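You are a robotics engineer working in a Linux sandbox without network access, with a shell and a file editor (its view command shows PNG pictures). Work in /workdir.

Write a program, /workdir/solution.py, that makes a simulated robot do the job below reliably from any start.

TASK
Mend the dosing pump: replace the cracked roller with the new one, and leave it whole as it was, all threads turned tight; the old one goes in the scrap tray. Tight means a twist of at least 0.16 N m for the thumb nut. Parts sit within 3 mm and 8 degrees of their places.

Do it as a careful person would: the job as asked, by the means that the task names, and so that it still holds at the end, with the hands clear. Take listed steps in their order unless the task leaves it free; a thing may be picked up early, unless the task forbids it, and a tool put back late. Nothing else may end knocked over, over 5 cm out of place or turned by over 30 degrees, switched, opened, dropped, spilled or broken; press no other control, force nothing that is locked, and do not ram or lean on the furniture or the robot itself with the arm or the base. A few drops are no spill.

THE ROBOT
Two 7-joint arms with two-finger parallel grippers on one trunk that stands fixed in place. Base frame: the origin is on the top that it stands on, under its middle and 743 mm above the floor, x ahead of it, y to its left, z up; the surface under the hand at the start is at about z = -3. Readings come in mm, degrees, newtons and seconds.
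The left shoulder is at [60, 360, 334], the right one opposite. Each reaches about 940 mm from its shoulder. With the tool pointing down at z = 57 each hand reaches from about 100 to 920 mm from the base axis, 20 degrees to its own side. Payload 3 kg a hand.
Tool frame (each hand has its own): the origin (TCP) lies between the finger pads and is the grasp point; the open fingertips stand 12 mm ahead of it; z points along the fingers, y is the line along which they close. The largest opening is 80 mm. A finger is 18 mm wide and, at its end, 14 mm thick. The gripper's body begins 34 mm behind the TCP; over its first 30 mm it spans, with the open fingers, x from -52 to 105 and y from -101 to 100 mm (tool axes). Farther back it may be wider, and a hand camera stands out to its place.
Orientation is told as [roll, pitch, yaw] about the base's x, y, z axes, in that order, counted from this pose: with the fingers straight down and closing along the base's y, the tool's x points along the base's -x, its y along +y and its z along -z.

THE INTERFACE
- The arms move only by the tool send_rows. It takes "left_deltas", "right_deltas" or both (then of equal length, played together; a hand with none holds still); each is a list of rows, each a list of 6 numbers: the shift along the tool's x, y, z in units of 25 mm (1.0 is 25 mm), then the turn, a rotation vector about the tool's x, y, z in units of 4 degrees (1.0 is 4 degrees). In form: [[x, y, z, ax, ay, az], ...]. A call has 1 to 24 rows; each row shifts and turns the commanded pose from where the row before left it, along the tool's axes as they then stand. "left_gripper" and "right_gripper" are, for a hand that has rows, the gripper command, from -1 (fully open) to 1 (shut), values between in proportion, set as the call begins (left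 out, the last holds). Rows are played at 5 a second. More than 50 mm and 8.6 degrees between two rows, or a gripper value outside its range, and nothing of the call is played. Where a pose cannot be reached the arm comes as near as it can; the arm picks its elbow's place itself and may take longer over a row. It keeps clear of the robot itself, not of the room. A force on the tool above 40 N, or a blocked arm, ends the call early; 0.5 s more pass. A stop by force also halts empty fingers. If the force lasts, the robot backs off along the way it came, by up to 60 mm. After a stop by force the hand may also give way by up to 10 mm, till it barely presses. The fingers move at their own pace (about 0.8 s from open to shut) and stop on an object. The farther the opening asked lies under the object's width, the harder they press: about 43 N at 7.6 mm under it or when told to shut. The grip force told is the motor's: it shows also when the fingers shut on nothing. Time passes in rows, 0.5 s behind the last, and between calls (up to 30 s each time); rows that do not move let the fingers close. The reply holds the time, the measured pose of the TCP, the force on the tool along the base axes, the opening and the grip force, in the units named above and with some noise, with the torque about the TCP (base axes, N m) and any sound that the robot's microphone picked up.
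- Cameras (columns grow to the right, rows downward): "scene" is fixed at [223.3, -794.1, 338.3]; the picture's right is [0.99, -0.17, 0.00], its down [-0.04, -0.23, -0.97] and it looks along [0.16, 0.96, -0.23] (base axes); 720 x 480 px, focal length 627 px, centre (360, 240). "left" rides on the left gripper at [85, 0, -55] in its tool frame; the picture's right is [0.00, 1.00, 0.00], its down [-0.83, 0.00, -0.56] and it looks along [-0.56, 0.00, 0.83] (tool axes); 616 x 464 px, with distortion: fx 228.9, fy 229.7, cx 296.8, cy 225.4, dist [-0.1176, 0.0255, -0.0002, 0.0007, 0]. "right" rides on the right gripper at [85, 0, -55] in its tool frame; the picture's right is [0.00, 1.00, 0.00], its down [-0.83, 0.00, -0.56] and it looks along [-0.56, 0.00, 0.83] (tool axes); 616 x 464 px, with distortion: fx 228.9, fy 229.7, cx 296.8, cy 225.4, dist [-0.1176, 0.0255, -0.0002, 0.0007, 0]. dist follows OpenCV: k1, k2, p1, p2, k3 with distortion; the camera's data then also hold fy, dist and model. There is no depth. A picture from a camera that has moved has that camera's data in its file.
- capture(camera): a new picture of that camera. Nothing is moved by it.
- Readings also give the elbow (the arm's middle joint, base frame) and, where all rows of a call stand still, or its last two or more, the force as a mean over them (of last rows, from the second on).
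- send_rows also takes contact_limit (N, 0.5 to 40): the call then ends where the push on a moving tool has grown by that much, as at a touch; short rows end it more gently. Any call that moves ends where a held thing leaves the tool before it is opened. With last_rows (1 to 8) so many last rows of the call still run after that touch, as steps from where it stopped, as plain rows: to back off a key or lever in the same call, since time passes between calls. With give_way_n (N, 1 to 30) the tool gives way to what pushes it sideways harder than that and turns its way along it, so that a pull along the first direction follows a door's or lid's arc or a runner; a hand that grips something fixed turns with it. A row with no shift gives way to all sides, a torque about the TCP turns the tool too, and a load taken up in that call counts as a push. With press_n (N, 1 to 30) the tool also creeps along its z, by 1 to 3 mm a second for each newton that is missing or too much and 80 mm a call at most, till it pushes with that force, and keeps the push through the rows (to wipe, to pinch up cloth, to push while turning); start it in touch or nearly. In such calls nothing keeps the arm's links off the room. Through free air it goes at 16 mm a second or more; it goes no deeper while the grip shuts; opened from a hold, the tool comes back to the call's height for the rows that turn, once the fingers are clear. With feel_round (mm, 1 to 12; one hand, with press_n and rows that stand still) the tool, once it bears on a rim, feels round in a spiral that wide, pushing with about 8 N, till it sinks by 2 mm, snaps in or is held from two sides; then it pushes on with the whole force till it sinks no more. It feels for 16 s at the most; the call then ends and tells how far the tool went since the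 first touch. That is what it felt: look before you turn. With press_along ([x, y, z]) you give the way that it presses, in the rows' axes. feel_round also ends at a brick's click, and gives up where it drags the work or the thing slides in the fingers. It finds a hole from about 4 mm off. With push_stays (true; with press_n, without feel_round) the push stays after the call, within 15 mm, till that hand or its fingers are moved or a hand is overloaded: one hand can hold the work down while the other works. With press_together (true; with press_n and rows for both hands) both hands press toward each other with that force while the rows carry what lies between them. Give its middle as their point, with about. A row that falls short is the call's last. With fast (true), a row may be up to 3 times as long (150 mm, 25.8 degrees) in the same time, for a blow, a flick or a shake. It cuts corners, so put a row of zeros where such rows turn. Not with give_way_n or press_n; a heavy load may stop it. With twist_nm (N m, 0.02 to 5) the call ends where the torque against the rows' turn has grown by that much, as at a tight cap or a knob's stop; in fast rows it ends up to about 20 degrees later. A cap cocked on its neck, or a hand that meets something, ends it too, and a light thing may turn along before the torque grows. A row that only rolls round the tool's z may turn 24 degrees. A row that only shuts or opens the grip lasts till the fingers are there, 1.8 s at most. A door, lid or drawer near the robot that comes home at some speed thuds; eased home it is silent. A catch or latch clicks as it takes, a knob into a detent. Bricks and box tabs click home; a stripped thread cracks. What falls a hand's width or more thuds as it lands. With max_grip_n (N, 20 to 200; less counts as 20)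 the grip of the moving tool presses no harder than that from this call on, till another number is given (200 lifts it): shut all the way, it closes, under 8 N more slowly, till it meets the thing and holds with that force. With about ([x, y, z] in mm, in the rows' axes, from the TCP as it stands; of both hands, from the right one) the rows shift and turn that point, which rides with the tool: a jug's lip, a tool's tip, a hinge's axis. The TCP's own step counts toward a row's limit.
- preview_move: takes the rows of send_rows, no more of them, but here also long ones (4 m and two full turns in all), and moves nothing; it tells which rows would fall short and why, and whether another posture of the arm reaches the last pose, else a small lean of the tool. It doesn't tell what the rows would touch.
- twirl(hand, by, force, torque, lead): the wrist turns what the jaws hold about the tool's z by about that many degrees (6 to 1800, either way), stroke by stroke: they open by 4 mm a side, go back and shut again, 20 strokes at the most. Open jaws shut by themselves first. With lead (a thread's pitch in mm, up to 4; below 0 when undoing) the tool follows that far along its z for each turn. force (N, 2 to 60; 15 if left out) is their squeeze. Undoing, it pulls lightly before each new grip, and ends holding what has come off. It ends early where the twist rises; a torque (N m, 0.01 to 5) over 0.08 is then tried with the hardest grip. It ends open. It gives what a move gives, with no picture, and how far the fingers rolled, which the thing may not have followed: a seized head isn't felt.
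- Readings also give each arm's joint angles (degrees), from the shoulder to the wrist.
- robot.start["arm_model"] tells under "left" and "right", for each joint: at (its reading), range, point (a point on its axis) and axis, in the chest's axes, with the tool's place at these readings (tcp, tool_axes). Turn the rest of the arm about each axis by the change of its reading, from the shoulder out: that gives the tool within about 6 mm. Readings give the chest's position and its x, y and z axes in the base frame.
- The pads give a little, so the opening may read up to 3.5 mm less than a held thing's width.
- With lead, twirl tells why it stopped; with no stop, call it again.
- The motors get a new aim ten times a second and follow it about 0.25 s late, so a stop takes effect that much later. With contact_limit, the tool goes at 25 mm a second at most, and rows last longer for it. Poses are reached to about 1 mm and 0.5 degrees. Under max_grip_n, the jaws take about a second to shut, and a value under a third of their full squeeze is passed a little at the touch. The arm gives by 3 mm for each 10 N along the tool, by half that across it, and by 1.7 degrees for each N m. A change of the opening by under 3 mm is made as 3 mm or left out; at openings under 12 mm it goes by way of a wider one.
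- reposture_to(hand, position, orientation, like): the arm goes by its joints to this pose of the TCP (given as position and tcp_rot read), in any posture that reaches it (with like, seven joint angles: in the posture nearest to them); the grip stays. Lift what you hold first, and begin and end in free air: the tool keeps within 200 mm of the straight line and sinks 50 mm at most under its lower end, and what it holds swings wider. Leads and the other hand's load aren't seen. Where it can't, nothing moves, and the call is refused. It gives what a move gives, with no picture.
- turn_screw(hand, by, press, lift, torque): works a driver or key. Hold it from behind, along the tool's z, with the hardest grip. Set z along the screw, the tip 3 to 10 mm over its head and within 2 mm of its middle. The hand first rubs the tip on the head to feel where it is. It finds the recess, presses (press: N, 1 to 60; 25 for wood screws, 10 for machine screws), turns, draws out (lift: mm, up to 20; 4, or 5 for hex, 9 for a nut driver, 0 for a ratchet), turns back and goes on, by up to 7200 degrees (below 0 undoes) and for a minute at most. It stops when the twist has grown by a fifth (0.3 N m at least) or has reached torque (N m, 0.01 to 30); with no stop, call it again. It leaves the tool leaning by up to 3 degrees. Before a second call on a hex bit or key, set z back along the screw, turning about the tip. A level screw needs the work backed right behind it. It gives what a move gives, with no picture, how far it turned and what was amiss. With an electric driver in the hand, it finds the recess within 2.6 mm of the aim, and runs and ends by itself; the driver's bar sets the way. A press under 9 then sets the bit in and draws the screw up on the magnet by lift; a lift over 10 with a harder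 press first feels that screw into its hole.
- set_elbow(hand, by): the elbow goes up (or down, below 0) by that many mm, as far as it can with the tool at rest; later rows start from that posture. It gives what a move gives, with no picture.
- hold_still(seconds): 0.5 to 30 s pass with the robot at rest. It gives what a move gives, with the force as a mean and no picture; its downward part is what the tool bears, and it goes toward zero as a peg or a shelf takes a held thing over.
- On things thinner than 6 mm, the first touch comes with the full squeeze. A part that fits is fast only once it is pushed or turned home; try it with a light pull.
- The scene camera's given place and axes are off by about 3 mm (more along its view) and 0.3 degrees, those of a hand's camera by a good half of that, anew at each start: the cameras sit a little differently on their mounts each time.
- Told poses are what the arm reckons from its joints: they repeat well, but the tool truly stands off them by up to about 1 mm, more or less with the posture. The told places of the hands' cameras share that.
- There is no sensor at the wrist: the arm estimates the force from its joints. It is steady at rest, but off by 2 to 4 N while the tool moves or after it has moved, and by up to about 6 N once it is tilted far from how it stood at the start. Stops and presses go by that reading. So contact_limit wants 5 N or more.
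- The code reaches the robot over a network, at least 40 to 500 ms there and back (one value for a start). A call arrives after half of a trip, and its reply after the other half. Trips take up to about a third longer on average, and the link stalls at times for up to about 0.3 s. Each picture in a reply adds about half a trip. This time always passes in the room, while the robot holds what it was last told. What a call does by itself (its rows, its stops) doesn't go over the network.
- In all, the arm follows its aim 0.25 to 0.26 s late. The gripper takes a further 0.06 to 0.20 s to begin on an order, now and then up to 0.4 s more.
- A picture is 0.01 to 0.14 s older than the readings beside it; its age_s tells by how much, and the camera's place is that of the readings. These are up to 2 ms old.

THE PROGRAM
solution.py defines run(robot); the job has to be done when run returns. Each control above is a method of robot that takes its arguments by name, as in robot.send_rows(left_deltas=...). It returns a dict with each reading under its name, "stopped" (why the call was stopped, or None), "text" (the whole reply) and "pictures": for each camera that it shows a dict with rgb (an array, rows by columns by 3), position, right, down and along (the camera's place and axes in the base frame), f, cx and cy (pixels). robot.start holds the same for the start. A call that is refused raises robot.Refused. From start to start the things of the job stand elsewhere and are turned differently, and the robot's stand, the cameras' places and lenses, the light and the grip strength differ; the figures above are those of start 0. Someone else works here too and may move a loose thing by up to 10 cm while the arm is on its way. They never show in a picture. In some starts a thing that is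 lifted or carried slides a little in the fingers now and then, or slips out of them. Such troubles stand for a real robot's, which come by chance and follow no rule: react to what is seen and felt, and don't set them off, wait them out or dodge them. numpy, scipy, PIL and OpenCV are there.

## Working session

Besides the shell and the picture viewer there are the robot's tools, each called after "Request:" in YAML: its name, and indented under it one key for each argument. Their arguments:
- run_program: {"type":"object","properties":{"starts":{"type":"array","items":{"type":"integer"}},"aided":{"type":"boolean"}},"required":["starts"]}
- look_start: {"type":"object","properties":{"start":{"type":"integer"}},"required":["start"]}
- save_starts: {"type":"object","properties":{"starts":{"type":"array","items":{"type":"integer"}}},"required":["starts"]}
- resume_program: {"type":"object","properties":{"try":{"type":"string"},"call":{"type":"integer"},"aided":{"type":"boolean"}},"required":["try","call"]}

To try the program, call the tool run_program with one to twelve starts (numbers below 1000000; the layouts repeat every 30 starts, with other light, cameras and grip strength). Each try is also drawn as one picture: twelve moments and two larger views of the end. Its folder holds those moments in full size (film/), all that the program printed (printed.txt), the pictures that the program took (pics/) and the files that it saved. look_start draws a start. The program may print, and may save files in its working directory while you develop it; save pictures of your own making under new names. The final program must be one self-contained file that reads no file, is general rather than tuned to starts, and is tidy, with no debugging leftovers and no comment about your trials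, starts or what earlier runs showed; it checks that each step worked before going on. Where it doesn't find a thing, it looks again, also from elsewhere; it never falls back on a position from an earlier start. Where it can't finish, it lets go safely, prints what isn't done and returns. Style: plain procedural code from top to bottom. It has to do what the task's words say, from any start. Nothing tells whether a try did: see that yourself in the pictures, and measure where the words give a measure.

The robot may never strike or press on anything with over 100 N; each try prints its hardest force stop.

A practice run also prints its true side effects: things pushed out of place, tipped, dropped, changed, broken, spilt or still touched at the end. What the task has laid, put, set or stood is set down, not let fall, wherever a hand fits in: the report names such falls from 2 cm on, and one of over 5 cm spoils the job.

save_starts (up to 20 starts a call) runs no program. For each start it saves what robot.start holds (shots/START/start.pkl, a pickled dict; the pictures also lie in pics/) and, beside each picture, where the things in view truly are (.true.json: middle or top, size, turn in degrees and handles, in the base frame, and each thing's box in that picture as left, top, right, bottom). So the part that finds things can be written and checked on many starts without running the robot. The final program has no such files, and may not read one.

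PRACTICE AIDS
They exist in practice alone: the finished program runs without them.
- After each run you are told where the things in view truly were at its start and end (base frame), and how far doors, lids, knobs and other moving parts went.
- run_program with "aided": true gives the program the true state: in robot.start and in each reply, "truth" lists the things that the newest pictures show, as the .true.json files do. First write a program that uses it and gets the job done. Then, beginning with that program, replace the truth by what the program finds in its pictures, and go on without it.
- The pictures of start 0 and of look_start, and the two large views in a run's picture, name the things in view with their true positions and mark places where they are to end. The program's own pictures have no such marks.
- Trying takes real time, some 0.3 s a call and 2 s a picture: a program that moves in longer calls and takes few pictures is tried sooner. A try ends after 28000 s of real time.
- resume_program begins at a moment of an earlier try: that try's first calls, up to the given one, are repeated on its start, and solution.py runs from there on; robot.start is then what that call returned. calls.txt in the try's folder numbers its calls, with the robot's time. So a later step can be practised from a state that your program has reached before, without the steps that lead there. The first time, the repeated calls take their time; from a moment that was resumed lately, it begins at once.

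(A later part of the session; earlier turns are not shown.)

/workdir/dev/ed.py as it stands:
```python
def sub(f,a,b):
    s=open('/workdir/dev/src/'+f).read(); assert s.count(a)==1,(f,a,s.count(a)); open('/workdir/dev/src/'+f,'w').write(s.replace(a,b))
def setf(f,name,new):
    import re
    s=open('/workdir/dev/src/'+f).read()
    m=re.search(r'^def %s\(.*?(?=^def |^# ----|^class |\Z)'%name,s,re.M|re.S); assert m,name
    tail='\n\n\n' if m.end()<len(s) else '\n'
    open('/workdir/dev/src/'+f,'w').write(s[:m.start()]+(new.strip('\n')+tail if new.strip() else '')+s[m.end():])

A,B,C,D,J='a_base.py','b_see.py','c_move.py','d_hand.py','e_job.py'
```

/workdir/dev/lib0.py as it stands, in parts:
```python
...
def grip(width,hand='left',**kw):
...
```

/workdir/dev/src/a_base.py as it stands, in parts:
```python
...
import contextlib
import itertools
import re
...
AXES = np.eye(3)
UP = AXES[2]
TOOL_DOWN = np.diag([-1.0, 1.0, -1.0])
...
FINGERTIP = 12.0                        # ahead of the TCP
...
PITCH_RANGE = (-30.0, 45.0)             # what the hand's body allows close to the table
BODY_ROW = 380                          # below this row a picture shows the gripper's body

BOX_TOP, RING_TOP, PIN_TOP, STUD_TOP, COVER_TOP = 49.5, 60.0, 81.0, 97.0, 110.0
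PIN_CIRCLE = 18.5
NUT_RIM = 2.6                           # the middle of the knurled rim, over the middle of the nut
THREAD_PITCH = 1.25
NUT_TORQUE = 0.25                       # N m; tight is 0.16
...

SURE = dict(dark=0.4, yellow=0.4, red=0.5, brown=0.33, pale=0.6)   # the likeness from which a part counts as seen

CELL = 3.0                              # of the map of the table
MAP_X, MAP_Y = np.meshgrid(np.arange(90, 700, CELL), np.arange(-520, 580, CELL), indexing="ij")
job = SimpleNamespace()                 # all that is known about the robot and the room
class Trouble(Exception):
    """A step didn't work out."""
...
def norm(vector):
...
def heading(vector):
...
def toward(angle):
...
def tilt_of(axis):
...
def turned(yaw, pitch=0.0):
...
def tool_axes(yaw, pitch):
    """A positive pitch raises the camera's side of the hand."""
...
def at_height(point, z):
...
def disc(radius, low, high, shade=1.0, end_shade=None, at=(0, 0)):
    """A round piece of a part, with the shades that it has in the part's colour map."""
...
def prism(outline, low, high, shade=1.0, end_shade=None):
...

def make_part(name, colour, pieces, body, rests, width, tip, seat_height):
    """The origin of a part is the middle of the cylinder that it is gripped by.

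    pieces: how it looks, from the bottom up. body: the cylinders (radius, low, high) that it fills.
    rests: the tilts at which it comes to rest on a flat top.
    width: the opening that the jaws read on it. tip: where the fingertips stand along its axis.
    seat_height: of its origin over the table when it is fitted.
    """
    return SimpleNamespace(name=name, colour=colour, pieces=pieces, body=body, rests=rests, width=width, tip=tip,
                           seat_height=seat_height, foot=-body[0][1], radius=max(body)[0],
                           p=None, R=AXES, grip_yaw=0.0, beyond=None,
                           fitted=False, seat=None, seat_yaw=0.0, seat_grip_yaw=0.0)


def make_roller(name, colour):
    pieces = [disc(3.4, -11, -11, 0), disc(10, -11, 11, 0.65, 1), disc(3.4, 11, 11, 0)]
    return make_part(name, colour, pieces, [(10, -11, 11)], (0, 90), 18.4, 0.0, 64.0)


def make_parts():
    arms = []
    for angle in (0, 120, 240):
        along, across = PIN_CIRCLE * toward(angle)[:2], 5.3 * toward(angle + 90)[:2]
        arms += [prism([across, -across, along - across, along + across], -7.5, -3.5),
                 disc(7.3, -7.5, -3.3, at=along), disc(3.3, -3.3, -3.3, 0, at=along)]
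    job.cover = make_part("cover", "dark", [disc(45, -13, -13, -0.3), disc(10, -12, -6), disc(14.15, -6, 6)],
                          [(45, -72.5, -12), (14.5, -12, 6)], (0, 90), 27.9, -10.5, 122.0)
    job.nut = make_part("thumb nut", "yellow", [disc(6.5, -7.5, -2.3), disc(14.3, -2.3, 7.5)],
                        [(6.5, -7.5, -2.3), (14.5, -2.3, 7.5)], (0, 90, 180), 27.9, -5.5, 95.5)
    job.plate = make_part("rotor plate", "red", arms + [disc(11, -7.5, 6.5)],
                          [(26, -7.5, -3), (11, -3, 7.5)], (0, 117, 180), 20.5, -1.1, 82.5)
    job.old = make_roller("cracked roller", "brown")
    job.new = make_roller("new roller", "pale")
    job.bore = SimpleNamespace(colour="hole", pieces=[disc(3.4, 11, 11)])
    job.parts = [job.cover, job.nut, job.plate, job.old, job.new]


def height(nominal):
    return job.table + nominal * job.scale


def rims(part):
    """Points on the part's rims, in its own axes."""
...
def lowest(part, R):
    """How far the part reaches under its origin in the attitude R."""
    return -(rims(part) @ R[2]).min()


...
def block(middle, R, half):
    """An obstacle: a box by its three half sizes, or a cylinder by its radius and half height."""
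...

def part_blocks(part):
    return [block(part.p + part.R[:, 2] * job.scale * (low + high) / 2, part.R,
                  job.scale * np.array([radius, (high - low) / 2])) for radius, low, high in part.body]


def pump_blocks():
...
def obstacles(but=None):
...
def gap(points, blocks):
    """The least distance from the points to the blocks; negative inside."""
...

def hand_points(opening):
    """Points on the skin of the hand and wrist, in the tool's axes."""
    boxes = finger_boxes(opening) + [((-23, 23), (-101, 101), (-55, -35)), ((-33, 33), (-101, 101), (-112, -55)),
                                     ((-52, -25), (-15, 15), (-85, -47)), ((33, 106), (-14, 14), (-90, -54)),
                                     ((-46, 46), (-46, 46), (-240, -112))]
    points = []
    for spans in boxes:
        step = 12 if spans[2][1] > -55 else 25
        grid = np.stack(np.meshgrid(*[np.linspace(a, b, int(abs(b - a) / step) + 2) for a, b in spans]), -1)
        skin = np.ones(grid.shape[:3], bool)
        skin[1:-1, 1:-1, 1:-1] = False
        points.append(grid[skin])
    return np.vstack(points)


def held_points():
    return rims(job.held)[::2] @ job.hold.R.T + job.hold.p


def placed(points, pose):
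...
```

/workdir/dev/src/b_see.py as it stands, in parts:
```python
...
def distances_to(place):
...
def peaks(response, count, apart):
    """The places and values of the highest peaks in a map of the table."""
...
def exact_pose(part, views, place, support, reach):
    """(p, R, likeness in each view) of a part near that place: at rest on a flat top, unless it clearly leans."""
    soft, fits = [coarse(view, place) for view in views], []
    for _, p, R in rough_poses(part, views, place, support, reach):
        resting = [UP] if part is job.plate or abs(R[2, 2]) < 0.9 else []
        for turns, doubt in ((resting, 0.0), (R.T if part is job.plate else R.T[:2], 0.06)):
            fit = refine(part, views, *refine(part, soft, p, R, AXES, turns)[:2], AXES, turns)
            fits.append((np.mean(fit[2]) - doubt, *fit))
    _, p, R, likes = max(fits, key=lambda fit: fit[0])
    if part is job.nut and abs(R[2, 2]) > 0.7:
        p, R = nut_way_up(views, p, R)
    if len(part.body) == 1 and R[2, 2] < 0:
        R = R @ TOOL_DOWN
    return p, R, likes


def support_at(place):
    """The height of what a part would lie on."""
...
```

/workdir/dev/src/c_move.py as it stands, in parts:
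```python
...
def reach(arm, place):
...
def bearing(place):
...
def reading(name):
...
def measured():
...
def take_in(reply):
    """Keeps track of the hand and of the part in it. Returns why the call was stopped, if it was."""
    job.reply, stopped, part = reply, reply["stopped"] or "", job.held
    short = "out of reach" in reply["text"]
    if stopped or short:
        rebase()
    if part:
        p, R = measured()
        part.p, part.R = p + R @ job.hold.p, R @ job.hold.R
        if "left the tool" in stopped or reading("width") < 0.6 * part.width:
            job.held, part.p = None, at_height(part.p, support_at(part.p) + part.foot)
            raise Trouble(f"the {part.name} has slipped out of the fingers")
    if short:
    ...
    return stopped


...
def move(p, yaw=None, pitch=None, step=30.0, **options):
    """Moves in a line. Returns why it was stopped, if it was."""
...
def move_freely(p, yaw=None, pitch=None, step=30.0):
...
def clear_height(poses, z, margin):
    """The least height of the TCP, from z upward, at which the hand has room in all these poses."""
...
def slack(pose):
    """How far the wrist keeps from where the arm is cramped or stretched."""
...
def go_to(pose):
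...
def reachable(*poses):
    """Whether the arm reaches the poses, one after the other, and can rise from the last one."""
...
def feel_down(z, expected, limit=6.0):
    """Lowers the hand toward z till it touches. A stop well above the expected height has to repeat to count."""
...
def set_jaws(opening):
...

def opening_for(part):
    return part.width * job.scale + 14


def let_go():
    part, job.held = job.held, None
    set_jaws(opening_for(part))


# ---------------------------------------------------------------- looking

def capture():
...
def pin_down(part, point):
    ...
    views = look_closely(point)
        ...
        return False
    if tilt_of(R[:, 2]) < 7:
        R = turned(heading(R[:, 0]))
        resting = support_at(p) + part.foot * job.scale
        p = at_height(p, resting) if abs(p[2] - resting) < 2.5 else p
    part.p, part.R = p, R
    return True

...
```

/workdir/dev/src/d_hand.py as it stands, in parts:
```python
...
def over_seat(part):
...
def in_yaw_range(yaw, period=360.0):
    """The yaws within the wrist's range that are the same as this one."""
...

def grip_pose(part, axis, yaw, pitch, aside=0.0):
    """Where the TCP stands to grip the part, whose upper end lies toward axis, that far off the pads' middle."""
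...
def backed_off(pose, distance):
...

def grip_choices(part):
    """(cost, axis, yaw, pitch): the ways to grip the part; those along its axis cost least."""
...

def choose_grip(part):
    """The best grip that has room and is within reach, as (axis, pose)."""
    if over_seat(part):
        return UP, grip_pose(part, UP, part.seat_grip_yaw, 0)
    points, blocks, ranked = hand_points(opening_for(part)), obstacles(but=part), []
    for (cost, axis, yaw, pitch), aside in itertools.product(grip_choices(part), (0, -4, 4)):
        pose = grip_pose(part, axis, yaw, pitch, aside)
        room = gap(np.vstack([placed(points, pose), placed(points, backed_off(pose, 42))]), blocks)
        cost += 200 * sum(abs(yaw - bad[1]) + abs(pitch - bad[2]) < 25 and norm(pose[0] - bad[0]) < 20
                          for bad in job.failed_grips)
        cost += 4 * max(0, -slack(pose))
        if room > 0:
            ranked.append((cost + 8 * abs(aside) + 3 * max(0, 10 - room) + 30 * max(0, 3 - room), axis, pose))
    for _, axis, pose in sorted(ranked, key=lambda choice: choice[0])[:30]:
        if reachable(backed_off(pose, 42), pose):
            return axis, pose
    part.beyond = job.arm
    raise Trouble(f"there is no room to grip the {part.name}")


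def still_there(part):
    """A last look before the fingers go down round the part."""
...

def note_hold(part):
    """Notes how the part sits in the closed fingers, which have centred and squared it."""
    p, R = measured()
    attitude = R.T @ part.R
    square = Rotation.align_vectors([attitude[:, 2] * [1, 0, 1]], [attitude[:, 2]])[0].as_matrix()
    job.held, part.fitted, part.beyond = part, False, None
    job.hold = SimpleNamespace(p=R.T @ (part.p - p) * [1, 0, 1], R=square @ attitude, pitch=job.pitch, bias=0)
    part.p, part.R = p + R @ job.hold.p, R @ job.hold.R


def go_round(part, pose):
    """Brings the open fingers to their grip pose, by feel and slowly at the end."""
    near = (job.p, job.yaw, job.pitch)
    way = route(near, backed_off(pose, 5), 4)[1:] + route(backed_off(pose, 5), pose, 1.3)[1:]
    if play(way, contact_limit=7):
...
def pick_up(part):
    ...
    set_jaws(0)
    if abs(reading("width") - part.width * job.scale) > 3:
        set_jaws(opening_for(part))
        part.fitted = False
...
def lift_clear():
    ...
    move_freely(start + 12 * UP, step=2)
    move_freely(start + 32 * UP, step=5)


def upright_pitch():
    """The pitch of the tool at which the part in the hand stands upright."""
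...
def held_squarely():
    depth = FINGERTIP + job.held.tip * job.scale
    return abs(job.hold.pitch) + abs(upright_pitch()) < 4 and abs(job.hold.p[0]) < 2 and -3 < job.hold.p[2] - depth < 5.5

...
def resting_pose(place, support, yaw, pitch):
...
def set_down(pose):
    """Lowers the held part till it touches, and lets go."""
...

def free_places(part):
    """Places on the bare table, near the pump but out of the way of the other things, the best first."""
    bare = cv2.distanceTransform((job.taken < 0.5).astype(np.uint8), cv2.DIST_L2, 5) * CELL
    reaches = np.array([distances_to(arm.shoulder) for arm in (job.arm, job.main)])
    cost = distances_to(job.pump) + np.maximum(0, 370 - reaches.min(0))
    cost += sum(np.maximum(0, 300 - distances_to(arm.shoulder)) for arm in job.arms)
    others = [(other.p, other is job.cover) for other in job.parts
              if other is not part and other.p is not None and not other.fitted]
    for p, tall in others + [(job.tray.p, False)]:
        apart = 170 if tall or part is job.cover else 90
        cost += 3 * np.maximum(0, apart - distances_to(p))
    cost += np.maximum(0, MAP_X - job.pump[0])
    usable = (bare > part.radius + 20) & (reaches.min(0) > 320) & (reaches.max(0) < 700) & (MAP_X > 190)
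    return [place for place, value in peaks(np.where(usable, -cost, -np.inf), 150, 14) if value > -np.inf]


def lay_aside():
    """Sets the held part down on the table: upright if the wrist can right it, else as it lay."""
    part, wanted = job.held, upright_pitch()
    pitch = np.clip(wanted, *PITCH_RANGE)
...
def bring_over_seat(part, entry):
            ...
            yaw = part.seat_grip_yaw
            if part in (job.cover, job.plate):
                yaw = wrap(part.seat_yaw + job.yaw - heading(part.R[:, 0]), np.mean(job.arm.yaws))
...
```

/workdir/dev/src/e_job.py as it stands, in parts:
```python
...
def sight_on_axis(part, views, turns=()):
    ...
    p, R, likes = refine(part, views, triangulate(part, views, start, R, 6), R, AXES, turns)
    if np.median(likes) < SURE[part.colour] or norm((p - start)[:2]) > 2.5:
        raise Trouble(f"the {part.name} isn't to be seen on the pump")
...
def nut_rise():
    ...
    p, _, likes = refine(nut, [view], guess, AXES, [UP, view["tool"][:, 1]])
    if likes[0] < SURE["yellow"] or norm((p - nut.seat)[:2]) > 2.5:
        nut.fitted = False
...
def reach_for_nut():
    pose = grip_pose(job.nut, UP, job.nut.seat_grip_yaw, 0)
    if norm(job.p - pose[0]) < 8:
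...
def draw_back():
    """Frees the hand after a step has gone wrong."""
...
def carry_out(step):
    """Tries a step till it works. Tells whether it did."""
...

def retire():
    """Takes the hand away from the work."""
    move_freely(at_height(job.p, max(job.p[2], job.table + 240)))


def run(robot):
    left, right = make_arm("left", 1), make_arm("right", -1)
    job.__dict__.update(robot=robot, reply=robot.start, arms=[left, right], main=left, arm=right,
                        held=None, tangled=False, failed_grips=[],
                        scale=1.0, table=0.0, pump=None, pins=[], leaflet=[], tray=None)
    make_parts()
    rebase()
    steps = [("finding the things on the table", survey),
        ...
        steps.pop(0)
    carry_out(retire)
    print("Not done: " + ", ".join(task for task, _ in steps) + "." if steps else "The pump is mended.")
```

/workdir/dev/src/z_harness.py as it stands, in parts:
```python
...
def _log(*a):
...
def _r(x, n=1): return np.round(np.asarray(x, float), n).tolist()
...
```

```bash
cd /workdir/dev && cat > /tmp/p4.py <<'E'
exec(open('ed.py').read())
# ---- part models
setf(A,'make_part','''
def make_part(name, colour, pieces, body, rests, width, tip, seat_height):
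    """The origin of a part is the middle of the cylinder that it is gripped by.

    pieces: how it looks, from the bottom up. body: the cylinders (radius, low, high, x, y) that it fills.
    rests: the tilts at which it comes to rest on a flat top. width: the opening that the jaws read on it.
    tip: where the fingertips stand along its axis. seat_height: of its origin over the table when it is fitted.
    """
    radius, low, _, x, _ = max(body, key=lambda cylinder: cylinder[0] + cylinder[3])
    return SimpleNamespace(name=name, colour=colour, pieces=pieces, body=body, rests=rests, width=width, tip=tip,
                           seat_height=seat_height, foot=-body[0][1], radius=radius + x,
                           p=None, R=AXES, grip_yaw=0.0, beyond=None,
                           fitted=False, seat=None, seat_yaw=0.0, seat_grip_yaw=0.0)
''')
sub(A,'''    radius, low, _, x, _ = max(body, key=lambda cylinder: cylinder[0] + cylinder[3])
''','''    rims = np.vstack([disc(radius, low, high, at=at)[0] for radius, low, high, *at in body])
''')
sub(A,'''seat_height=seat_height, foot=-body[0][1], radius=radius + x,''','''seat_height=seat_height, rims=rims, foot=-rims[:, 2].min(), radius=rims[:, 0].max(),''')
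sub(A,'''[(10, -11, 11)], (0, 90)''','''[(10, -11, 11, 0, 0)], (0, 90)''')
setf(A,'make_parts','''
def make_parts():
    arms, eyes = [], []
    for angle in (0, 120, 240):
        along, across = PIN_CIRCLE * toward(angle)[:2], 5.3 * toward(angle + 90)[:2]
        arms += [prism([across, -across, along - across, along + across], -7.5, -3.5),
                 disc(7.3, -7.5, -3.3, at=along), disc(3.3, -3.3, -3.3, 0, at=along)]
        eyes.append((7.3, -7.5, -3.3, *along))
    job.cover = make_part("cover", "dark", [disc(45, -13, -13, -0.3), disc(10, -12, -6), disc(14.15, -6, 6)],
                          [(45, -72.5, -12, 0, 0), (14.5, -12, 6, 0, 0)], (0, 90), 27.9, -10.5, 122.0)
    job.nut = make_part("thumb nut", "yellow", [disc(6.5, -7.5, -2.3), disc(14.3, -2.3, 7.5)],
                        [(6.5, -7.5, -2.3, 0, 0), (14.5, -2.3, 7.5, 0, 0)], (0, 90, 180), 27.9, -5.5, 95.5)
    job.plate = make_part("rotor plate", "red", arms + [disc(11, -7.5, 6.5)],
                          eyes + [(11, -7.5, 7.5, 0, 0)], (0, 117, 180), 20.5, -1.1, 82.5)
    job.old = make_roller("cracked roller", "brown")
    job.new = make_roller("new roller", "pale")
    job.bore = SimpleNamespace(colour="hole", pieces=[disc(3.4, 11, 11)])
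    job.parts = [job.cover, job.nut, job.plate, job.old, job.new]


def is_roller(part):
    return part is job.old or part is job.new
''')
setf(A,'rims','')
sub(A,'''-(rims(part) @ R[2]).min()''','''-job.scale * (part.rims @ R[2]).min()''')
sub(A,'''rims(job.held)[::2] @''','''job.scale * job.held.rims[::2] @''')
setf(A,'part_blocks','''
def part_blocks(part):
    return [block(part.p + job.scale * part.R @ [x, y, (low + high) / 2], part.R,
                  job.scale * np.array([radius, (high - low) / 2])) for radius, low, high, x, y in part.body]
''')
sub(B,'''if len(part.body) == 1 and R[2, 2] < 0''','''if is_roller(part) and R[2, 2] < 0''')
sub(A,'''BODY_ROW = 380 ''','''SPARE = 14.0                            # how much wider than a part the jaws are opened
BODY_ROW = 380 ''')
sub(A,'''yellow=0.4''','''yellow=0.52''')
sub(J,'''likes[0] < SURE["yellow"]''','''likes[0] < 0.75 * SURE["yellow"]''')
sub(J,'''if np.median(likes) < SURE[part.colour] or norm((p - start)''','''if np.median(likes) < 0.8 * SURE[part.colour] or norm((p - start)''')
# ---- moving
sub(C,'''reading("width") < 0.6 * part.width''','''reading("width") < 0.6 * job.hold.width''')
setf(C,'opening_for','''
def opening_for(part):
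    return SPARE + (job.hold.width if part is job.held else part.width * job.scale)
''')
setf(C,'let_go','''
def let_go():
    opening, job.held = opening_for(job.held), None
    set_jaws(opening)
''')
sub(C,'''    if tilt_of(R[:, 2]) < 7:
        R = turned(heading(R[:, 0]))
        resting = support_at(p) + part.foot * job.scale
        p = at_height(p, resting) if abs(p[2] - resting) < 2.5 else p
    part.p, part.R = p, R
''','''    if tilt_of(R[:, 2]) < (25 if part is job.nut and p[2] < support_at(p) + part.foot + 2 else 7):
        R = turned(heading(R[:, 0]))
    resting = support_at(p) + lowest(part, R)
    part.p, part.R = at_height(p, resting) if -5 < p[2] - resting < 3 else p, R
''')
# ---- the hand
setf(D,'grip_pose','''
def grip_pose(part, middle, top, yaw, pitch, aside=0.0):
    """Where the tool stands to grip the part about middle, that far off the pads' own middle.

    top is the way to the end that the part is held by when it is fitted; zero for a grip that has no such end.
    """
    across, _, ahead = tool_axes(yaw, pitch).T
    slant = np.sqrt(1 - np.clip(top @ ahead, -1, 0) ** 2)
    tips = middle + 3 * slant * top + (7 * slant - part.tip * job.scale * (1 - slant)) * ahead + aside * across
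    floor = part.p[2] - lowest(part, part.R) + 9 * norm(ahead[:2]) + 1.5
    return at_height(tips, max(tips[2], floor)) - FINGERTIP * ahead, yaw, pitch


def seat_grip(part):
    return grip_pose(part, part.p, UP, part.seat_grip_yaw, 0)
''')
setf(D,'grip_choices','''
def sides_to_grip(part):
    """(cost, way, middle, top, width): the sides from which a part that doesn't stand upright can be gripped."""
    axis, none = part.R[:, 2], np.zeros(3)
    tilt = tilt_of(axis)
    if part is job.plate and tilt > 60:
        spokes = [part.R @ toward(angle) for angle in (0, 120, 240)]
        return [(0, heading(np.cross(spoke, axis)) - 90, part.p - job.scale * (PIN_CIRCLE / 2 * spoke + 5.4 * axis),
                 none, OVER_TWO_EYES) for spoke in spokes if abs(np.cross(spoke, axis)[2]) < 0.5]
    if tilt > 150:
        return [(0, way, part.p, axis, part.width) for way in range(0, 360, 15)]
    sides = [(0, heading(axis), part.p, axis, part.width)]
    if tilt > 60 and is_roller(part):
        sides.append((0, heading(-axis), part.p, -axis, part.width))
    if abs(tilt - 90) < 25 and part is not job.cover:
        sides += [(100, heading(axis) + turn, part.p, none, 2 * part.foot - 1) for turn in (90, -90)]
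    return sides


def grip_choices(part):
    """(cost, middle, top, yaw, pitch, width): the grips on the part; those that can set it upright cost least."""
    axis, choices = part.R[:, 2], []
    tilt = tilt_of(axis)
    if tilt < 30:
        yaws = in_yaw_range(heading(part.R[:, 0]), 60) if part is job.plate else in_yaw_range(part.grip_yaw, 15)
        choices += [(3 * tilt + 3 * abs(pitch) + abs(yaw - part.grip_yaw) / 10, part.p, axis, yaw, pitch, part.width)
                    for yaw in yaws for pitch in (0, -15, 15, -30, 30, 40)]
    for cost, way, middle, top, width in sides_to_grip(part) if tilt >= 7 else []:
        for turn, limit in ((0, PITCH_RANGE[1]), (180, PITCH_RANGE[0])):
            for yaw, share in itertools.product(in_yaw_range(way + turn), (1, 0.67, 0.33, 0, -0.5)):
                pitch = share * np.clip(limit, -tilt, tilt)
                choices.append((cost + tilt - abs(pitch) + tilt * (1 - share) + abs(yaw) / 20,
                                middle, top, yaw, pitch, width))
    return choices
''')
setf(D,'choose_grip','''
def choose_grip(part):
    """The best grip that has room and is within reach, as (pose, width, opening)."""
    if over_seat(part):
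        return seat_grip(part), part.width * job.scale, opening_for(part)
    blocks, ranked = obstacles(but=part), []
    for (cost, *grip, width), aside, spare in itertools.product(grip_choices(part), (0, -4, 4), (SPARE, SPARE / 2)):
        pose, width = grip_pose(part, *grip, aside), width * job.scale
        hand = hand_points(width + spare)
        room = gap(np.vstack([placed(hand, pose), placed(hand, backed_off(pose, 42))]), blocks)
        if room > 0 and gap(placed(hand_points(width + 4), pose), part_blocks(part)) > -1:
            cost += 200 * sum(abs(pose[1] - bad[1]) + abs(pose[2] - bad[2]) < 25 and norm(pose[0] - bad[0]) < 20
                              for bad in job.failed_grips)
            cost += 4 * max(0, -slack(pose)) + 8 * abs(aside) + 6 * (SPARE - spare)
            ranked.append((cost + 3 * max(0, 10 - room) + 30 * max(0, 3 - room), pose, width, width + spare))
    for _, pose, width, opening in sorted(ranked, key=lambda choice: choice[0])[:40]:
        if reachable(backed_off(pose, 42), pose):
            return pose, width, opening
    part.beyond = job.arm
    raise Trouble(f"there is no room to grip the {part.name}")
''')
sub(A,'''PIN_CIRCLE = 18.5
''','''PIN_CIRCLE = 18.5
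OVER_TWO_EYES = 45.5                    # the width of the rotor plate
''')
sub(A,'''def hand_points(opening):''','''@functools.lru_cache
def hand_points(opening):''')
sub(A,'''import itertools''','''import functools
import itertools''')
setf(D,'note_hold','''
def note_hold(part):
    """Notes how the part sits in the closed fingers, which have centred and squared it."""
    p, R = measured()
    attitude = R.T @ part.R
    if is_roller(part) and attitude[2, 2] > 0:
        attitude = attitude @ TOOL_DOWN
    axis = attitude[:, 2]
    square = Rotation.align_vectors([axis * ([0, 1, 0] if abs(axis[1]) > 0.7 else [1, 0, 1])], [axis])[0].as_matrix()
    job.held, part.fitted, part.beyond = part, False, None
    job.hold = SimpleNamespace(p=R.T @ (part.p - p) * [1, 0, 1], R=square @ attitude,
                               pitch=job.pitch, width=reading("width"), bias=0)
    part.p, part.R = p + R @ job.hold.p, R @ job.hold.R
''')
sub(D,'''    set_jaws(opening_for(part))
    axis, pose = choose_grip(part)
    if axis @ part.R[:, 2] < 0:
        part.R = part.R @ TOOL_DOWN
''','''    set_jaws(opening_for(part))
    pose, width, opening = choose_grip(part)
    if abs(opening - opening_for(part)) > 1:
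        set_jaws(opening)
''')
sub(D,'''    if abs(reading("width") - part.width * job.scale) > 3:
        set_jaws(opening_for(part))''','''    if abs(reading("width") - width) > 3:
        set_jaws(opening)''')
sub(D,'''move_freely(start + 32 * UP, step=5)''','''move_freely(at_height(start, max(start[2] + 32, job.table + 62)), step=5)''')
sub(D,'''def upright_pitch():''','''def tilt_at(pitch):
    """The tilt of the part in the hand at that pitch of the tool."""
    return tilt_of(tool_axes(0, pitch) @ job.hold.R[:, 2])


def upright_pitch():''')
sub(D,'''abs(job.hold.pitch) + abs(upright_pitch()) < 4''','''abs(job.hold.pitch) + tilt_at(0) < 4''')
setf(D,'free_places','''
def free_places(part):
    """Places on the bare table, near the pump but out of the way of the other things, the best first."""
    bare = cv2.distanceTransform((job.taken < 0.5).astype(np.uint8), cv2.DIST_L2, 5) * CELL
    own, main = distances_to(job.arm.shoulder), distances_to(job.main.shoulder)
    cost = distances_to(job.pump) + np.maximum(0, MAP_X - job.pump[0]) + np.maximum(0, 370 - np.minimum(own, main))
    cost += sum(np.maximum(0, 300 - distances_to(arm.shoulder)) for arm in job.arms)
    cost += 500 * ((main < 320) | (main > 700))
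    keep_off = [(other.p, 170 if other is job.cover or part is job.cover else 90) for other in job.parts
                if other is not part and other.p is not None and not other.fitted]
    for p, apart in keep_off + [(job.tray.p, 135 + part.radius), (job.pump, 240 if part is job.cover else 0)]:
        cost += 3 * np.maximum(0, apart - distances_to(p))
    usable = (bare > part.radius + 20) & (own > 320) & (own < 700) & (MAP_X > 190)
    return [place for place, value in peaks(np.where(usable, -cost, -np.inf), 200, 16) if value > -np.inf]
''')
setf(D,'lay_aside','''
def way_to_lay(part):
    """(tilt, pitch): the most upright rest that the wrist can turn the held part to, or near enough to fall into."""
    ways = []
    for rest, pitch in itertools.product(part.rests, np.arange(PITCH_RANGE[0], PITCH_RANGE[1] + 1)):
        miss, allowed = round(abs(tilt_at(pitch) - rest)), 18 if rest else heading([part.foot, part.radius]) - 10
        ways.append(((max(0, miss - allowed), rest, miss, abs(pitch)), rest, pitch))
    return min(ways)[1:]


def lay_aside():
    """Sets the held part down on the table. If it won't stand upright yet, it leaves room for the next grip."""
    part = job.held
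    rest, pitch = way_to_lay(part)
    hand, blocks, places = hand_points(opening_for(part)), obstacles(), free_places(part)
    yaws = sorted(in_yaw_range(part.grip_yaw, 30),
                  key=lambda yaw: abs(yaw - part.grip_yaw) + abs(yaw + 40 * job.arm.side))
    for margin, count in ((15, 50), (5, 50), (15, None), (5, None)):
        for place, yaw in itertools.product(places[:count], yaws):
            pose = resting_pose(place, job.table, yaw, pitch)
            poses = [pose] + [(at_height(place, height(part.radius + 5)), yaw, lean) for lean in PITCH_RANGE if rest]
            cloud = np.vstack([placed(held_points(), pose)] + [placed(hand, other) for other in poses])
            if min(map(slack, poses)) > 0 and gap(cloud, blocks) > margin and \\
                    reachable((pose[0] + 15 * UP, yaw, pitch), pose):
                part.grip_yaw = yaw if job.arm is job.main else 0
                return set_down(pose)
    raise Trouble(f"there is no room to set the {part.name} down")
''')
sub(D,'''            lay_aside()
    raise Trouble(f"the {part.name} doesn't stay''','''            lay_aside()
            part.beyond = job.arm
    raise Trouble(f"the {part.name} doesn't stay''')
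sub(D,'''if part in (job.cover, job.plate):''','''if part is job.cover or part is job.plate:''')
sub(J,'''grip_pose(job.nut, UP, job.nut.seat_grip_yaw, 0)''','''seat_grip(job.nut)''')
setf(J,'retire','''
def retire():
    """Sets down what the hand may still hold, and takes the hand away from the work."""
    with contextlib.suppress(Trouble, job.robot.Refused):
        draw_back()
    with contextlib.suppress(Trouble, job.robot.Refused):
        if job.held:
            feel_down(job.table, job.table)
            let_go()
    with contextlib.suppress(Trouble, job.robot.Refused):
        move(at_height(job.p, max(job.p[2], job.table + 240)))
''')
sub(J,'''    carry_out(retire)
''','''    retire()
''')
E
python /tmp/p4.py && python pl.py 033 | cut -c1-200 | head -40
```

```text
033_start30 ('plate', '[0.7, 0.5, 0.4]', 1, '90.1', ['90.1']) ('new r', 1) ('cover', 1)
033_start32
033_start35 ('plate', '[-0.2, -0.8, -0.3]', 1, '86.0', ['86.0']) ('new r', 1) ('cover', 1)
033_start36 ('plate', '[0.5, 0.9, -0.0]', 1, '82.5', ['82.5']) ('new r', 1) ('cover', 1)
033_start42 ('plate', '[0.1, 0.8, 1.4]', 2, '97.9', ['85.9']) ('new r', 1) ('cover', 1)
033_start43 ('plate', '[1.3, 1.1, 0.6]', 1, '86.1', ['86.1']) ('new r', 1) ('cover', 1)
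033_start45 ('plate', '[0.5, -0.3, 0.3]', 1, '88.7', ['88.7']) ('new r', 1) ('cover', 1)
033_start51 ('plate', '[1.2, -1.4, -0.6]', 1, '85.4', ['85.3']) ('new r', 1) ('cover', 1)
033_start52 ('new r', 1)
033_start53 ('plate', '[0.8, -0.1, -0.2]', 1, '85.2', ['85.2']) ('new r', 2) ('cover', 1)
033_start56
033_start59 ('plate', '[0.2, 0.7, 0.5]', 1, '88.8', ['88.7']) ('new r', 1)
```

```bash
cd /workdir/dev && cat > stress.py <<'E'

_travel = travel; _S = SimpleNamespace(rng=None, done={}, p=0.4)
def _before(robot):
    _S.rng = np.random.default_rng(int(robot.start['pictures']['left']['rgb'].sum()) % 100000 + _SEED)
def travel(p, yaw, pitch):
    part, rng = job.held, _S.rng
    if not part or _S.done.get(part.name, 0) >= 1 or rng.random() > _S.p or part.name not in _WHO:
        return _travel(p, yaw, pitch)
    _S.done[part.name] = _S.done.get(part.name, 0) + 1
    mid = job.p + (p - job.p) * rng.choice([rng.random(), 1.0]); mid[2] = max(job.p[2], min(p[2], 150))
    lean = rng.uniform(*_LEAN) if part is not job.cover else rng.uniform(0, 45)
    at = mid + rng.uniform(20, 100) * toward(rng.uniform(0, 360)); at[0] = max(at[0], 170)
    y = float(np.clip(bearing(at), *job.arm.yaws)) if reach(job.arm, at) < 520 else float(np.clip(bearing(at) - 90 * job.arm.side, *job.arm.yaws))
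    with contextlib.suppress(OutOfReach):
        go_to((at_height(at, clear_height([(at, y, lean)], at[2], 15)), y, lean))
    _log('## DROP', part.name, _r(job.p), 'lean %.0f' % job.pitch)
    job.held = None; set_jaws(60); take_in(job.robot.hold_still(seconds=1))
    with contextlib.suppress(OutOfReach):
        go_to((at_height(mid, clear_height([(mid, yaw, 0)], max(mid[2], 130), 15)), yaw, 0))
    set_jaws(0)
    part.p = at_height(mid, support_at(mid) + part.foot)
    raise Trouble(f"the {part.name} has slipped (test)")
_SEED = 0; _LEAN = (10, 100); _WHO = ('cover', 'thumb nut', 'rotor plate', 'cracked roller', 'new roller')
E
cat > sd.py <<'E'
# sd.py runprefix : what came of each drop
import sys,glob,re
for d in sorted(glob.glob('/workdir/dev/runs/%s_start*'%sys.argv[1]),key=lambda s:int(s.split('start')[-1])):
    if len(sys.argv)>2 and d.split('start')[-1] not in sys.argv[2:]: continue
    L=[l.strip() for l in open(d+'/log.txt')]; out=[]; prev=''; who=None; ex=''
    for s in L:
        if s.startswith('## DROP') or ('has slipped out' in s and s!=prev): who=re.search('cover|thumb nut|rotor plate|cracked roller|new roller',s)[0]; out.append('\n   '+('DROP ' if s[0]=='#' else 'SLIP ')+who+':')
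        elif 'TROUBLE' in s and s!=prev and '(test)' not in s:
            m='!'+s[11:]
            if not out or out[-1]!=m: out.append(m)
        elif s.startswith('< exact_pose'): ex=re.search(r'R\(t([\d.]+)',s)[1].split('.')[0]
        elif s.startswith('< pin_down True') and who and who in s:
            p=eval(re.search(r'(\[.*?\])',s)[1]); m='(%.0f,%.0f,%.0f t%s/%s)'%(*p,ex,s.split()[-1])
            if not (len(out)>1 and out[-1].startswith('!there is no')): out.append(m)
        elif s.startswith('< pin_down False'): out.append('x')
        elif 'passed its limit' in s: out.append('FORCE'+re.search(r'limit at (\d+)',s)[1])
        elif 'Error' in s: out.append(s)
        prev=s
    t=open(d+'/printed.txt').read()
    print(d.split('/')[-1],'OK' if 'is mended' in t else 'FAIL',re.search(r'clock.*',t)[0],' '.join(out)[:1500])
E
python build.py debug stress.py
```

```text
(no output)
```

Request:
run_program:
  starts: [32,56,52,59,61,63,64,67]
  aided: true

```text
start 32: the program ran to its end; ended at 983 s after 509 calls; force stops 0; side effects: none; picture: runs/034_start32/film.png
truly, at the start (base frame, mm): new roller middle [392.0, 70.0, 4.0], turned -98.0 degrees; rotor plate middle [304.0, 26.0, 73.0], turned -95.0 degrees; thumb nut middle [309.0, 25.0, 86.0], turned -95.0 degrees; pump cover middle [309.0, 25.0, 79.0], turned -95.0 degrees; scrap top [282.0, -253.0, -2.0], turned -98.0 degrees; leaflet middle [549.0, 52.0, 121.0], turned -84.0 degrees; scrap tray middle [282.0, -253.0, 8.0], turned -98.0 degrees
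truly, at the end (base frame, mm): new roller middle [291.0, 27.0, 55.0], turned 12.0 degrees; pump roller middle [316.0, 9.0, 55.0], turned -95.0 degrees; pump roller middle [319.0, 40.0, 55.0], turned -95.0 degrees; rotor plate middle [187.0, -121.0, 5.0], turned 37.0 degrees; thumb nut middle [233.0, 39.0, 2.0], turned 15.0 degrees; pump cover middle [376.0, 275.0, 32.0], turned -96.0 degrees; cracked roller middle [285.0, -253.0, 9.0], turned -91.0 degrees; scrap top [282.0, -253.0, -2.0], turned -98.0 degrees; scrap tray middle [282.0, -253.0, 8.0], turned -98.0 degrees; leaflet middle [549.0, 52.0, 121.0], turned -84.0 degrees
Trying again: the thumb nut has slipped (test).
Trying again: the rotor plate has slipped (test).
Trying again: the new roller has slipped (test).
Trying again: the arm falls short of its aim.
Trying again: the arm falls short of its aim.
Trying again: the arm falls short of its aim.
Trying again: the arm falls short of its aim.
Trying again: the arm falls short of its aim.
Trying again: the arm falls short of its aim.
Not done: putting the rotor plate back, screwing the thumb nut tight, putting the cover back.
clock 982.8 cpu 98

start 56: the program ran to its end; ended at 907 s after 418 calls; force stops 0; side effects: dp worn was dropped, not set down; picture: runs/034_start56/film.png
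truly, at the start (base frame, mm): new roller middle [332.0, 253.0, 4.0], turned -26.0 degrees; pump roller middle [308.0, 58.0, 56.0], turned -92.0 degrees; pump roller middle [310.0, 90.0, 56.0], turned -92.0 degrees; rotor plate middle [295.0, 75.0, 74.0], turned -92.0 degrees; thumb nut middle [300.0, 75.0, 88.0], turned -92.0 degrees; pump cover middle [300.0, 75.0, 81.0], turned -92.0 degrees; cracked roller middle [281.0, 76.0, 56.0], turned -92.0 degrees; scrap top [287.0, -205.0, -3.0], turned -95.0 degrees; leaflet middle [502.0, 71.0, 134.0], turned -86.0 degrees; scrap tray middle [287.0, -205.0, 6.0], turned -95.0 degrees
truly, at the end (base frame, mm): 
Trying again: the cracked roller has slipped (test).
Trying again: the new roller has slipped (test).
Trying again: the fingers have met something on the way to the rotor plate.
Trying again: the fingers have met something on the way to the rotor plate.
Trying again: the fingers have met something on the way to the rotor plate.
Trying again: the fingers have met something on the way to the rotor plate.
Trying again: the fingers have met something on the way to the rotor plate.
Trying again: the fingers have met something on the way to the rotor plate.
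Not done: putting the rotor plate back, screwing the thumb nut tight, putting the cover back.
clock 906.6 cpu 55

start 52: the program ran to its end; ended at 1045 s after 571 calls; force stops 0; side effects: dp worn was dropped, not set down; picture: runs/034_start52/film.png
truly, at the start (base frame, mm): new roller middle [194.0, 64.0, 7.0], turned 141.0 degrees; pump roller middle [365.0, 121.0, 58.0], turned -89.0 degrees; pump roller middle [364.0, 152.0, 58.0], turned -89.0 degrees; rotor plate middle [351.0, 136.0, 76.0], turned -89.0 degrees; thumb nut middle [355.0, 137.0, 89.0], turned -89.0 degrees; pump cover middle [355.0, 137.0, 82.0], turned -89.0 degrees; cracked roller middle [337.0, 136.0, 58.0], turned -89.0 degrees; scrap top [358.0, -143.0, 0.0], turned -92.0 degrees; leaflet middle [622.0, 40.0, 134.0], turned -96.0 degrees; scrap tray middle [358.0, -143.0, 9.0], turned -92.0 degrees
truly, at the end (base frame, mm): new roller middle [337.0, 137.0, 58.0], turned 100.0 degrees; pump roller middle [365.0, 121.0, 58.0], turned -89.0 degrees; pump roller middle [364.0, 152.0, 58.0], turned -89.0 degrees; rotor plate middle [358.0, 133.0, 76.0], turned 31.0 degrees; thumb nut middle [355.0, 137.0, 89.0], turned 1.0 degrees; pump cover middle [355.0, 137.0, 82.0], turned -84.0 degrees; cracked roller middle [552.0, -265.0, 6.0], turned 82.0 degrees; scrap top [358.0, -143.0, 0.0], turned -92.0 degrees; leaflet middle [622.0, 40.0, 134.0], turned -96.0 degrees; scrap tray middle [358.0, -143.0, 9.0], turned -92.0 degrees
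Trying again: the cracked roller has slipped (test).
Trying again: the rotor plate has slipped (test).
Trying again: the cover has slipped (test).
Trying again: the cover has slipped out of the fingers.
The pump is mended.
clock 1045.4 cpu 67

start 59: the program ran to its end; ended at 2294 s after 1443 calls; force stops 0; side effects: none; picture: runs/034_start59/film.png
truly, at the start (base frame, mm): new roller middle [335.0, -75.0, 6.0], turned 172.0 degrees; pump roller middle [282.0, 81.0, 59.0], turned -86.0 degrees; rotor plate middle [266.0, 96.0, 78.0], turned -86.0 degrees; thumb nut middle [271.0, 97.0, 91.0], turned -86.0 degrees; pump cover middle [271.0, 97.0, 84.0], turned -86.0 degrees; cracked roller middle [252.0, 95.0, 59.0], turned -86.0 degrees; scrap top [293.0, -183.0, -1.0], turned -89.0 degrees; leaflet middle [549.0, 179.0, 119.0], turned -65.0 degrees; scrap tray middle [293.0, -183.0, 9.0], turned -89.0 degrees
truly, at the end (base frame, mm): new roller middle [253.0, 95.0, 59.0], turned 133.0 degrees; pump roller middle [282.0, 81.0, 59.0], turned -86.0 degrees; pump roller middle [279.0, 114.0, 59.0], turned -86.0 degrees; rotor plate middle [266.0, 97.0, 78.0], turned -85.0 degrees; thumb nut middle [274.0, 223.0, 3.0], turned 135.0 degrees; pump cover middle [303.0, 391.0, 35.0], turned 49.0 degrees; cracked roller middle [289.0, -183.0, 10.0], turned -91.0 degrees; scrap top [293.0, -182.0, -1.0], turned -89.0 degrees; leaflet middle [549.0, 179.0, 119.0], turned -65.0 degrees
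Trying again: the cover has slipped (test).
Trying again: the thumb nut has slipped (test).
Trying again: the thumb nut can't be held squarely.
Trying again: the thumb nut can't be held squarely.
Trying again: the thumb nut has slipped out of the fingers.
Trying again: the thumb nut can't be held squarely.
Trying again: the thumb nut can't be held squarely.
Not done: screwing the thumb nut tight, putting the cover back.
clock 2293.4 cpu 176

start 61: the program ran to its end; ended at 860 s after 468 calls; force stops 0; side effects: none; picture: runs/034_start61/film.png
truly, at the start (base frame, mm): new roller middle [257.0, 141.0, 6.0], turned 3.0 degrees; pump roller middle [375.0, 74.0, 56.0], turned -92.0 degrees; pump roller middle [376.0, 104.0, 56.0], turned -92.0 degrees; rotor plate middle [362.0, 90.0, 74.0], turned -92.0 degrees; thumb nut middle [367.0, 89.0, 86.0], turned -92.0 degrees; pump cover middle [367.0, 89.0, 80.0], turned -92.0 degrees; cracked roller middle [349.0, 90.0, 56.0], turned -92.0 degrees; scrap top [356.0, -190.0, -1.0], turned -95.0 degrees; leaflet middle [670.0, 35.0, 119.0], turned -102.0 degrees
truly, at the end (base frame, mm): new roller middle [257.0, 141.0, 6.0], turned 3.0 degrees; pump roller middle [375.0, 74.0, 56.0], turned -93.0 degrees; pump roller middle [376.0, 104.0, 56.0], turned -92.0 degrees; rotor plate middle [363.0, -51.0, 3.0], turned -60.0 degrees; thumb nut middle [384.0, 239.0, 2.0], turned 113.0 degrees; pump cover middle [192.0, -66.0, 33.0], turned -96.0 degrees; cracked roller middle [353.0, -196.0, 8.0], turned -88.0 degrees; scrap top [356.0, -191.0, -1.0], turned -95.0 degrees; scrap tray middle [356.0, -191.0, 9.0], turned -95.0 degrees
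Trying again: the cracked roller has slipped (test).
Trying again: the cracked roller is nowhere to be seen.
Trying again: the cracked roller is nowhere to be seen.
Trying again: the cracked roller is nowhere to be seen.
Trying again: the cracked roller is nowhere to be seen.
Trying again: the cracked roller is nowhere to be seen.
Not done: putting the cracked roller in the scrap tray, fitting the new roller, putting the rotor plate back, screwing the thumb nut tight, putting the cover back.
clock 860.3 cpu 31

start 63: the program ran to its end; ended at 1441 s after 964 calls; force stops 0; side effects: none; picture: runs/034_start63/film.png
truly, at the start (base frame, mm): new roller middle [371.0, 185.0, 8.0], turned 39.0 degrees; pump roller middle [336.0, 70.0, 62.0], turned -97.0 degrees; rotor plate middle [320.0, 55.0, 81.0], turned -97.0 degrees; thumb nut middle [324.0, 55.0, 95.0], turned -97.0 degrees; pump cover middle [324.0, 55.0, 87.0], turned -97.0 degrees; cracked roller middle [305.0, 57.0, 62.0], turned -97.0 degrees; scrap top [292.0, -223.0, 1.0], turned -100.0 degrees; leaflet middle [584.0, 52.0, 141.0], turned -113.0 degrees
truly, at the end (base frame, mm): new roller middle [306.0, 57.0, 62.0], turned 40.0 degrees; pump roller middle [332.0, 37.0, 62.0], turned -97.0 degrees; pump roller middle [336.0, 70.0, 62.0], turned -97.0 degrees; rotor plate middle [327.0, 50.0, 81.0], turned 23.0 degrees; thumb nut middle [229.0, 13.0, 12.0], turned -77.0 degrees; pump cover middle [192.0, -75.0, 37.0], turned -126.0 degrees; cracked roller middle [297.0, -223.0, 12.0], turned 159.0 degrees; scrap top [292.0, -223.0, 1.0], turned -100.0 degrees; leaflet middle [584.0, 52.0, 141.0], turned -113.0 degrees; scrap tray middle [292.0, -223.0, 11.0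], turned -100.0 degrees
Trying again: the cracked roller has slipped (test).
Trying again: there is no room to grip the cracked roller.
Trying again: there is no room to grip the cracked roller.
Trying again: there is no room to grip the cracked roller.
Trying again: the new roller has slipped (test).
Trying again: the rotor plate has slipped (test).
Trying again: the fingers have missed the rotor plate.
Trying again: the thumb nut has slipped (test).
Trying again: there is no room to grip the thumb nut.
Trying again: there is no room to grip the thumb nut.
Trying again: there is no room to grip the thumb nut.
Trying again: there is no room to grip the thumb nut.
Trying again: there is no room to grip the thumb nut.
Not done: screwing the thumb nut tight, putting the cover back.
clock 1441.1 cpu 117

start 64: the program ran to its end; ended at 1150 s after 660 calls; force stops 0; side effects: none; picture: runs/034_start64/film.png
truly, at the start (base frame, mm): new roller middle [398.0, 304.0, 1.0], turned 160.0 degrees; pump roller middle [348.0, 49.0, 54.0], turned -88.0 degrees; pump roller middle [347.0, 81.0, 54.0], turned -88.0 degrees; rotor plate middle [334.0, 65.0, 73.0], turned -88.0 degrees; thumb nut middle [338.0, 65.0, 86.0], turned -88.0 degrees; pump cover middle [338.0, 65.0, 79.0], turned -88.0 degrees; cracked roller middle [320.0, 64.0, 54.0], turned -88.0 degrees; leaflet middle [627.0, 100.0, 118.0], turned -107.0 degrees
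truly, at the end (base frame, mm): new roller middle [320.0, 65.0, 54.0], turned 165.0 degrees; pump roller middle [348.0, 49.0, 54.0], turned -88.0 degrees; pump roller middle [347.0, 81.0, 54.0], turned -88.0 degrees; rotor plate middle [334.0, 65.0, 73.0], turned -88.0 degrees; thumb nut middle [338.0, 65.0, 86.0], turned -144.0 degrees; pump cover middle [338.0, 65.0, 79.0], turned -88.0 degrees; cracked roller middle [346.0, -217.0, 5.0], turned -113.0 degrees; scrap top [347.0, -215.0, -5.0], turned -91.0 degrees; leaflet middle [627.0, 100.0, 118.0], turned -107.0 degrees; scrap tray middle [347.0, -215.0, 5.0], turned -91.0 degrees
Trying again: the cracked roller has slipped (test).
Trying again: the thumb nut has slipped (test).
The pump is mended.
clock 1149.8 cpu 68

start 67: the program ran to its end; ended at 1167 s after 670 calls; force stops 0; side effects: none; picture: runs/034_start67/film.png
truly, at the start (base frame, mm): new roller middle [236.0, 335.0, 5.0], turned -149.0 degrees; pump roller middle [292.0, 48.0, 55.0], turned -85.0 degrees; pump roller middle [290.0, 79.0, 55.0], turned -85.0 degrees; rotor plate middle [278.0, 62.0, 73.0], turned -85.0 degrees; thumb nut middle [282.0, 62.0, 86.0], turned -85.0 degrees; pump cover middle [282.0, 62.0, 79.0], turned -85.0 degrees; cracked roller middle [264.0, 61.0, 55.0], turned -85.0 degrees; scrap top [307.0, -216.0, -2.0], turned -88.0 degrees; leaflet middle [550.0, 40.0, 132.0], turned -65.0 degrees
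truly, at the end (base frame, mm): new roller middle [264.0, 61.0, 55.0], turned 125.0 degrees; pump roller middle [292.0, 47.0, 55.0], turned -84.0 degrees; pump roller middle [290.0, 79.0, 55.0], turned -83.0 degrees; rotor plate middle [277.0, 62.0, 73.0], turned -85.0 degrees; thumb nut middle [282.0, 62.0, 86.0], turned 165.0 degrees; pump cover middle [282.0, 62.0, 79.0], turned -143.0 degrees; cracked roller middle [304.0, -215.0, 9.0], turned -89.0 degrees; scrap top [307.0, -216.0, -2.0], turned -88.0 degrees; leaflet middle [551.0, 40.0, 132.0], turned -65.0 degrees; scrap tray middle [307.0, -216.0, 8.0], turned -88.0 degrees
Trying again: the cover has slipped (test).
Trying again: the new roller has slipped (test).
Trying again: the thumb nut has slipped (test).
Trying again: the thumb nut has left the stud.
The pump is mended.
clock 1167.0 cpu 66
```

```bash
cd /workdir/dev && python sd.py 034 | cut -c1-700
```

```text
034_start32 FAIL clock 982.8 cpu 98 
   DROP thumb nut: x (233,39,2 t0/0) 
   DROP rotor plate: x (210,-29,2 t180/180) 
   DROP new roller: x (144,-79,6 t0/0) !the arm falls short of its aim
034_start52 OK clock 1045.4 cpu 67 
   DROP cracked roller: x (389,-185,6 t90/90) 
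   DROP rotor plate: x (293,-10,4 t0/0) (278,263,4 t0/0) 
   DROP cover: x (157,-107,66 t0/0) (192,-36,66 t0/0) 
   SLIP cover: (189,-55,66 t0/0)
034_start56 FAIL clock 906.6 cpu 55 
   DROP cracked roller: (316,-215,12 t75/90) 
   DROP new roller: x (436,-280,4 t0/49) !the fingers have met something on the way to the rotor plate
034_start59 FAIL clock 2293.4 cpu 176 
   DROP cover: x (303,391,68 t0/0) x 
   DROP thumb nut: x (349,188,4 t0/0) (274,224,4 t0/0) (274,224,4 t0/0) (274,225,4 t0/0) (274,224,4 t0/0) (274,224,4 t0/0) (274,224,4 t0/0) (274,224,4 t0/0) !the thumb nut can't be held squarely (274,224,4 t0/0) (275,224,4 t0/0) (274,224,4 t0/0) (275,224,4 t0/0) (274,224,4 t0/0) (274,224,4 t0/0) (275,225,4 t0/0) (274,224,4 t0/0) !the thumb nut can't be held squarely (274,225,4 t0/0) (274,224,4 t0/0) (274,224,4 t0/0) (274,224,4 t0/0) 
   SLIP thumb nut: (283,220,4 t0/0) (274,224,4 t0/0) (274,224,4 t0/0) (274,223,4 t0/0) (274,224,4 t0/0) (274,225,4 t0/0) (274,224,4 t0/0) (273,223,4 t0/0) !the thumb nut can't be held squarely (274,224,4 t0/0) (274,224,4 t0/0) (274,223,4 t0/0) (274,223,4 t0/0) (273,224,4 t0/0) (275,225,4 t0/0) (274,224,4 t0/0) (274,224,4 t0/0) !the thumb nut can't be held squarely
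034_start61 FAIL clock 860.3 cpu 31 
   DROP cracked roller: x (521,-229,5 t90/90) (521,-229,5 t90/90) x !the cracked roller is nowhere to be seen x !the cracked roller is nowhere to be seen
034_start63 FAIL clock 1441.1 cpu 117 
   DROP cracked roller: x (181,-286,9 t0/12) (180,-286,9 t0/12) !there is no room to grip the cracked roller 
   DROP new roller: x (172,40,9 t0/180) 
   DROP rotor plate: x (266,181,5 t180/180) (398,260,5 t180/180) !the fingers have missed the rotor plate (412,267,5 t180/180) (385,238,5 t180/180) (410,238,5 t180/180) (385,239,11 t117/118) (385,243,5 t0/0) 
   DROP thumb nut: x (230,13,12 t90/90) !there is no room to grip the thumb nut
034_start64 OK clock 1149.8 cpu 68 
   DROP cracked roller: x (222,-298,2 t0/180) (220,-299,6 t0/180) (358,-76,2 t0/180) (346,-216,2 t0/180) 
   DROP thumb nut: x (271,-35,-1 t180/180) (359,254,-1 t180/180) (244,313,6 t90/90) (356,255,6 t90/90) (319,195,-1 t0/0)
034_start67 OK clock 1167.0 cpu 66 
   DROP cover: x (336,225,64 t0/0) 
   DROP new roller: x (141,76,4 t90/90) (367,-100,4 t90/90) (371,-80,5 t0/0) 
   DROP thumb nut: x (372,47,2 t19/0) !the thumb nut has left the stud x (570,-248,8 t90/90) (340,-57,2 t0/0)
```

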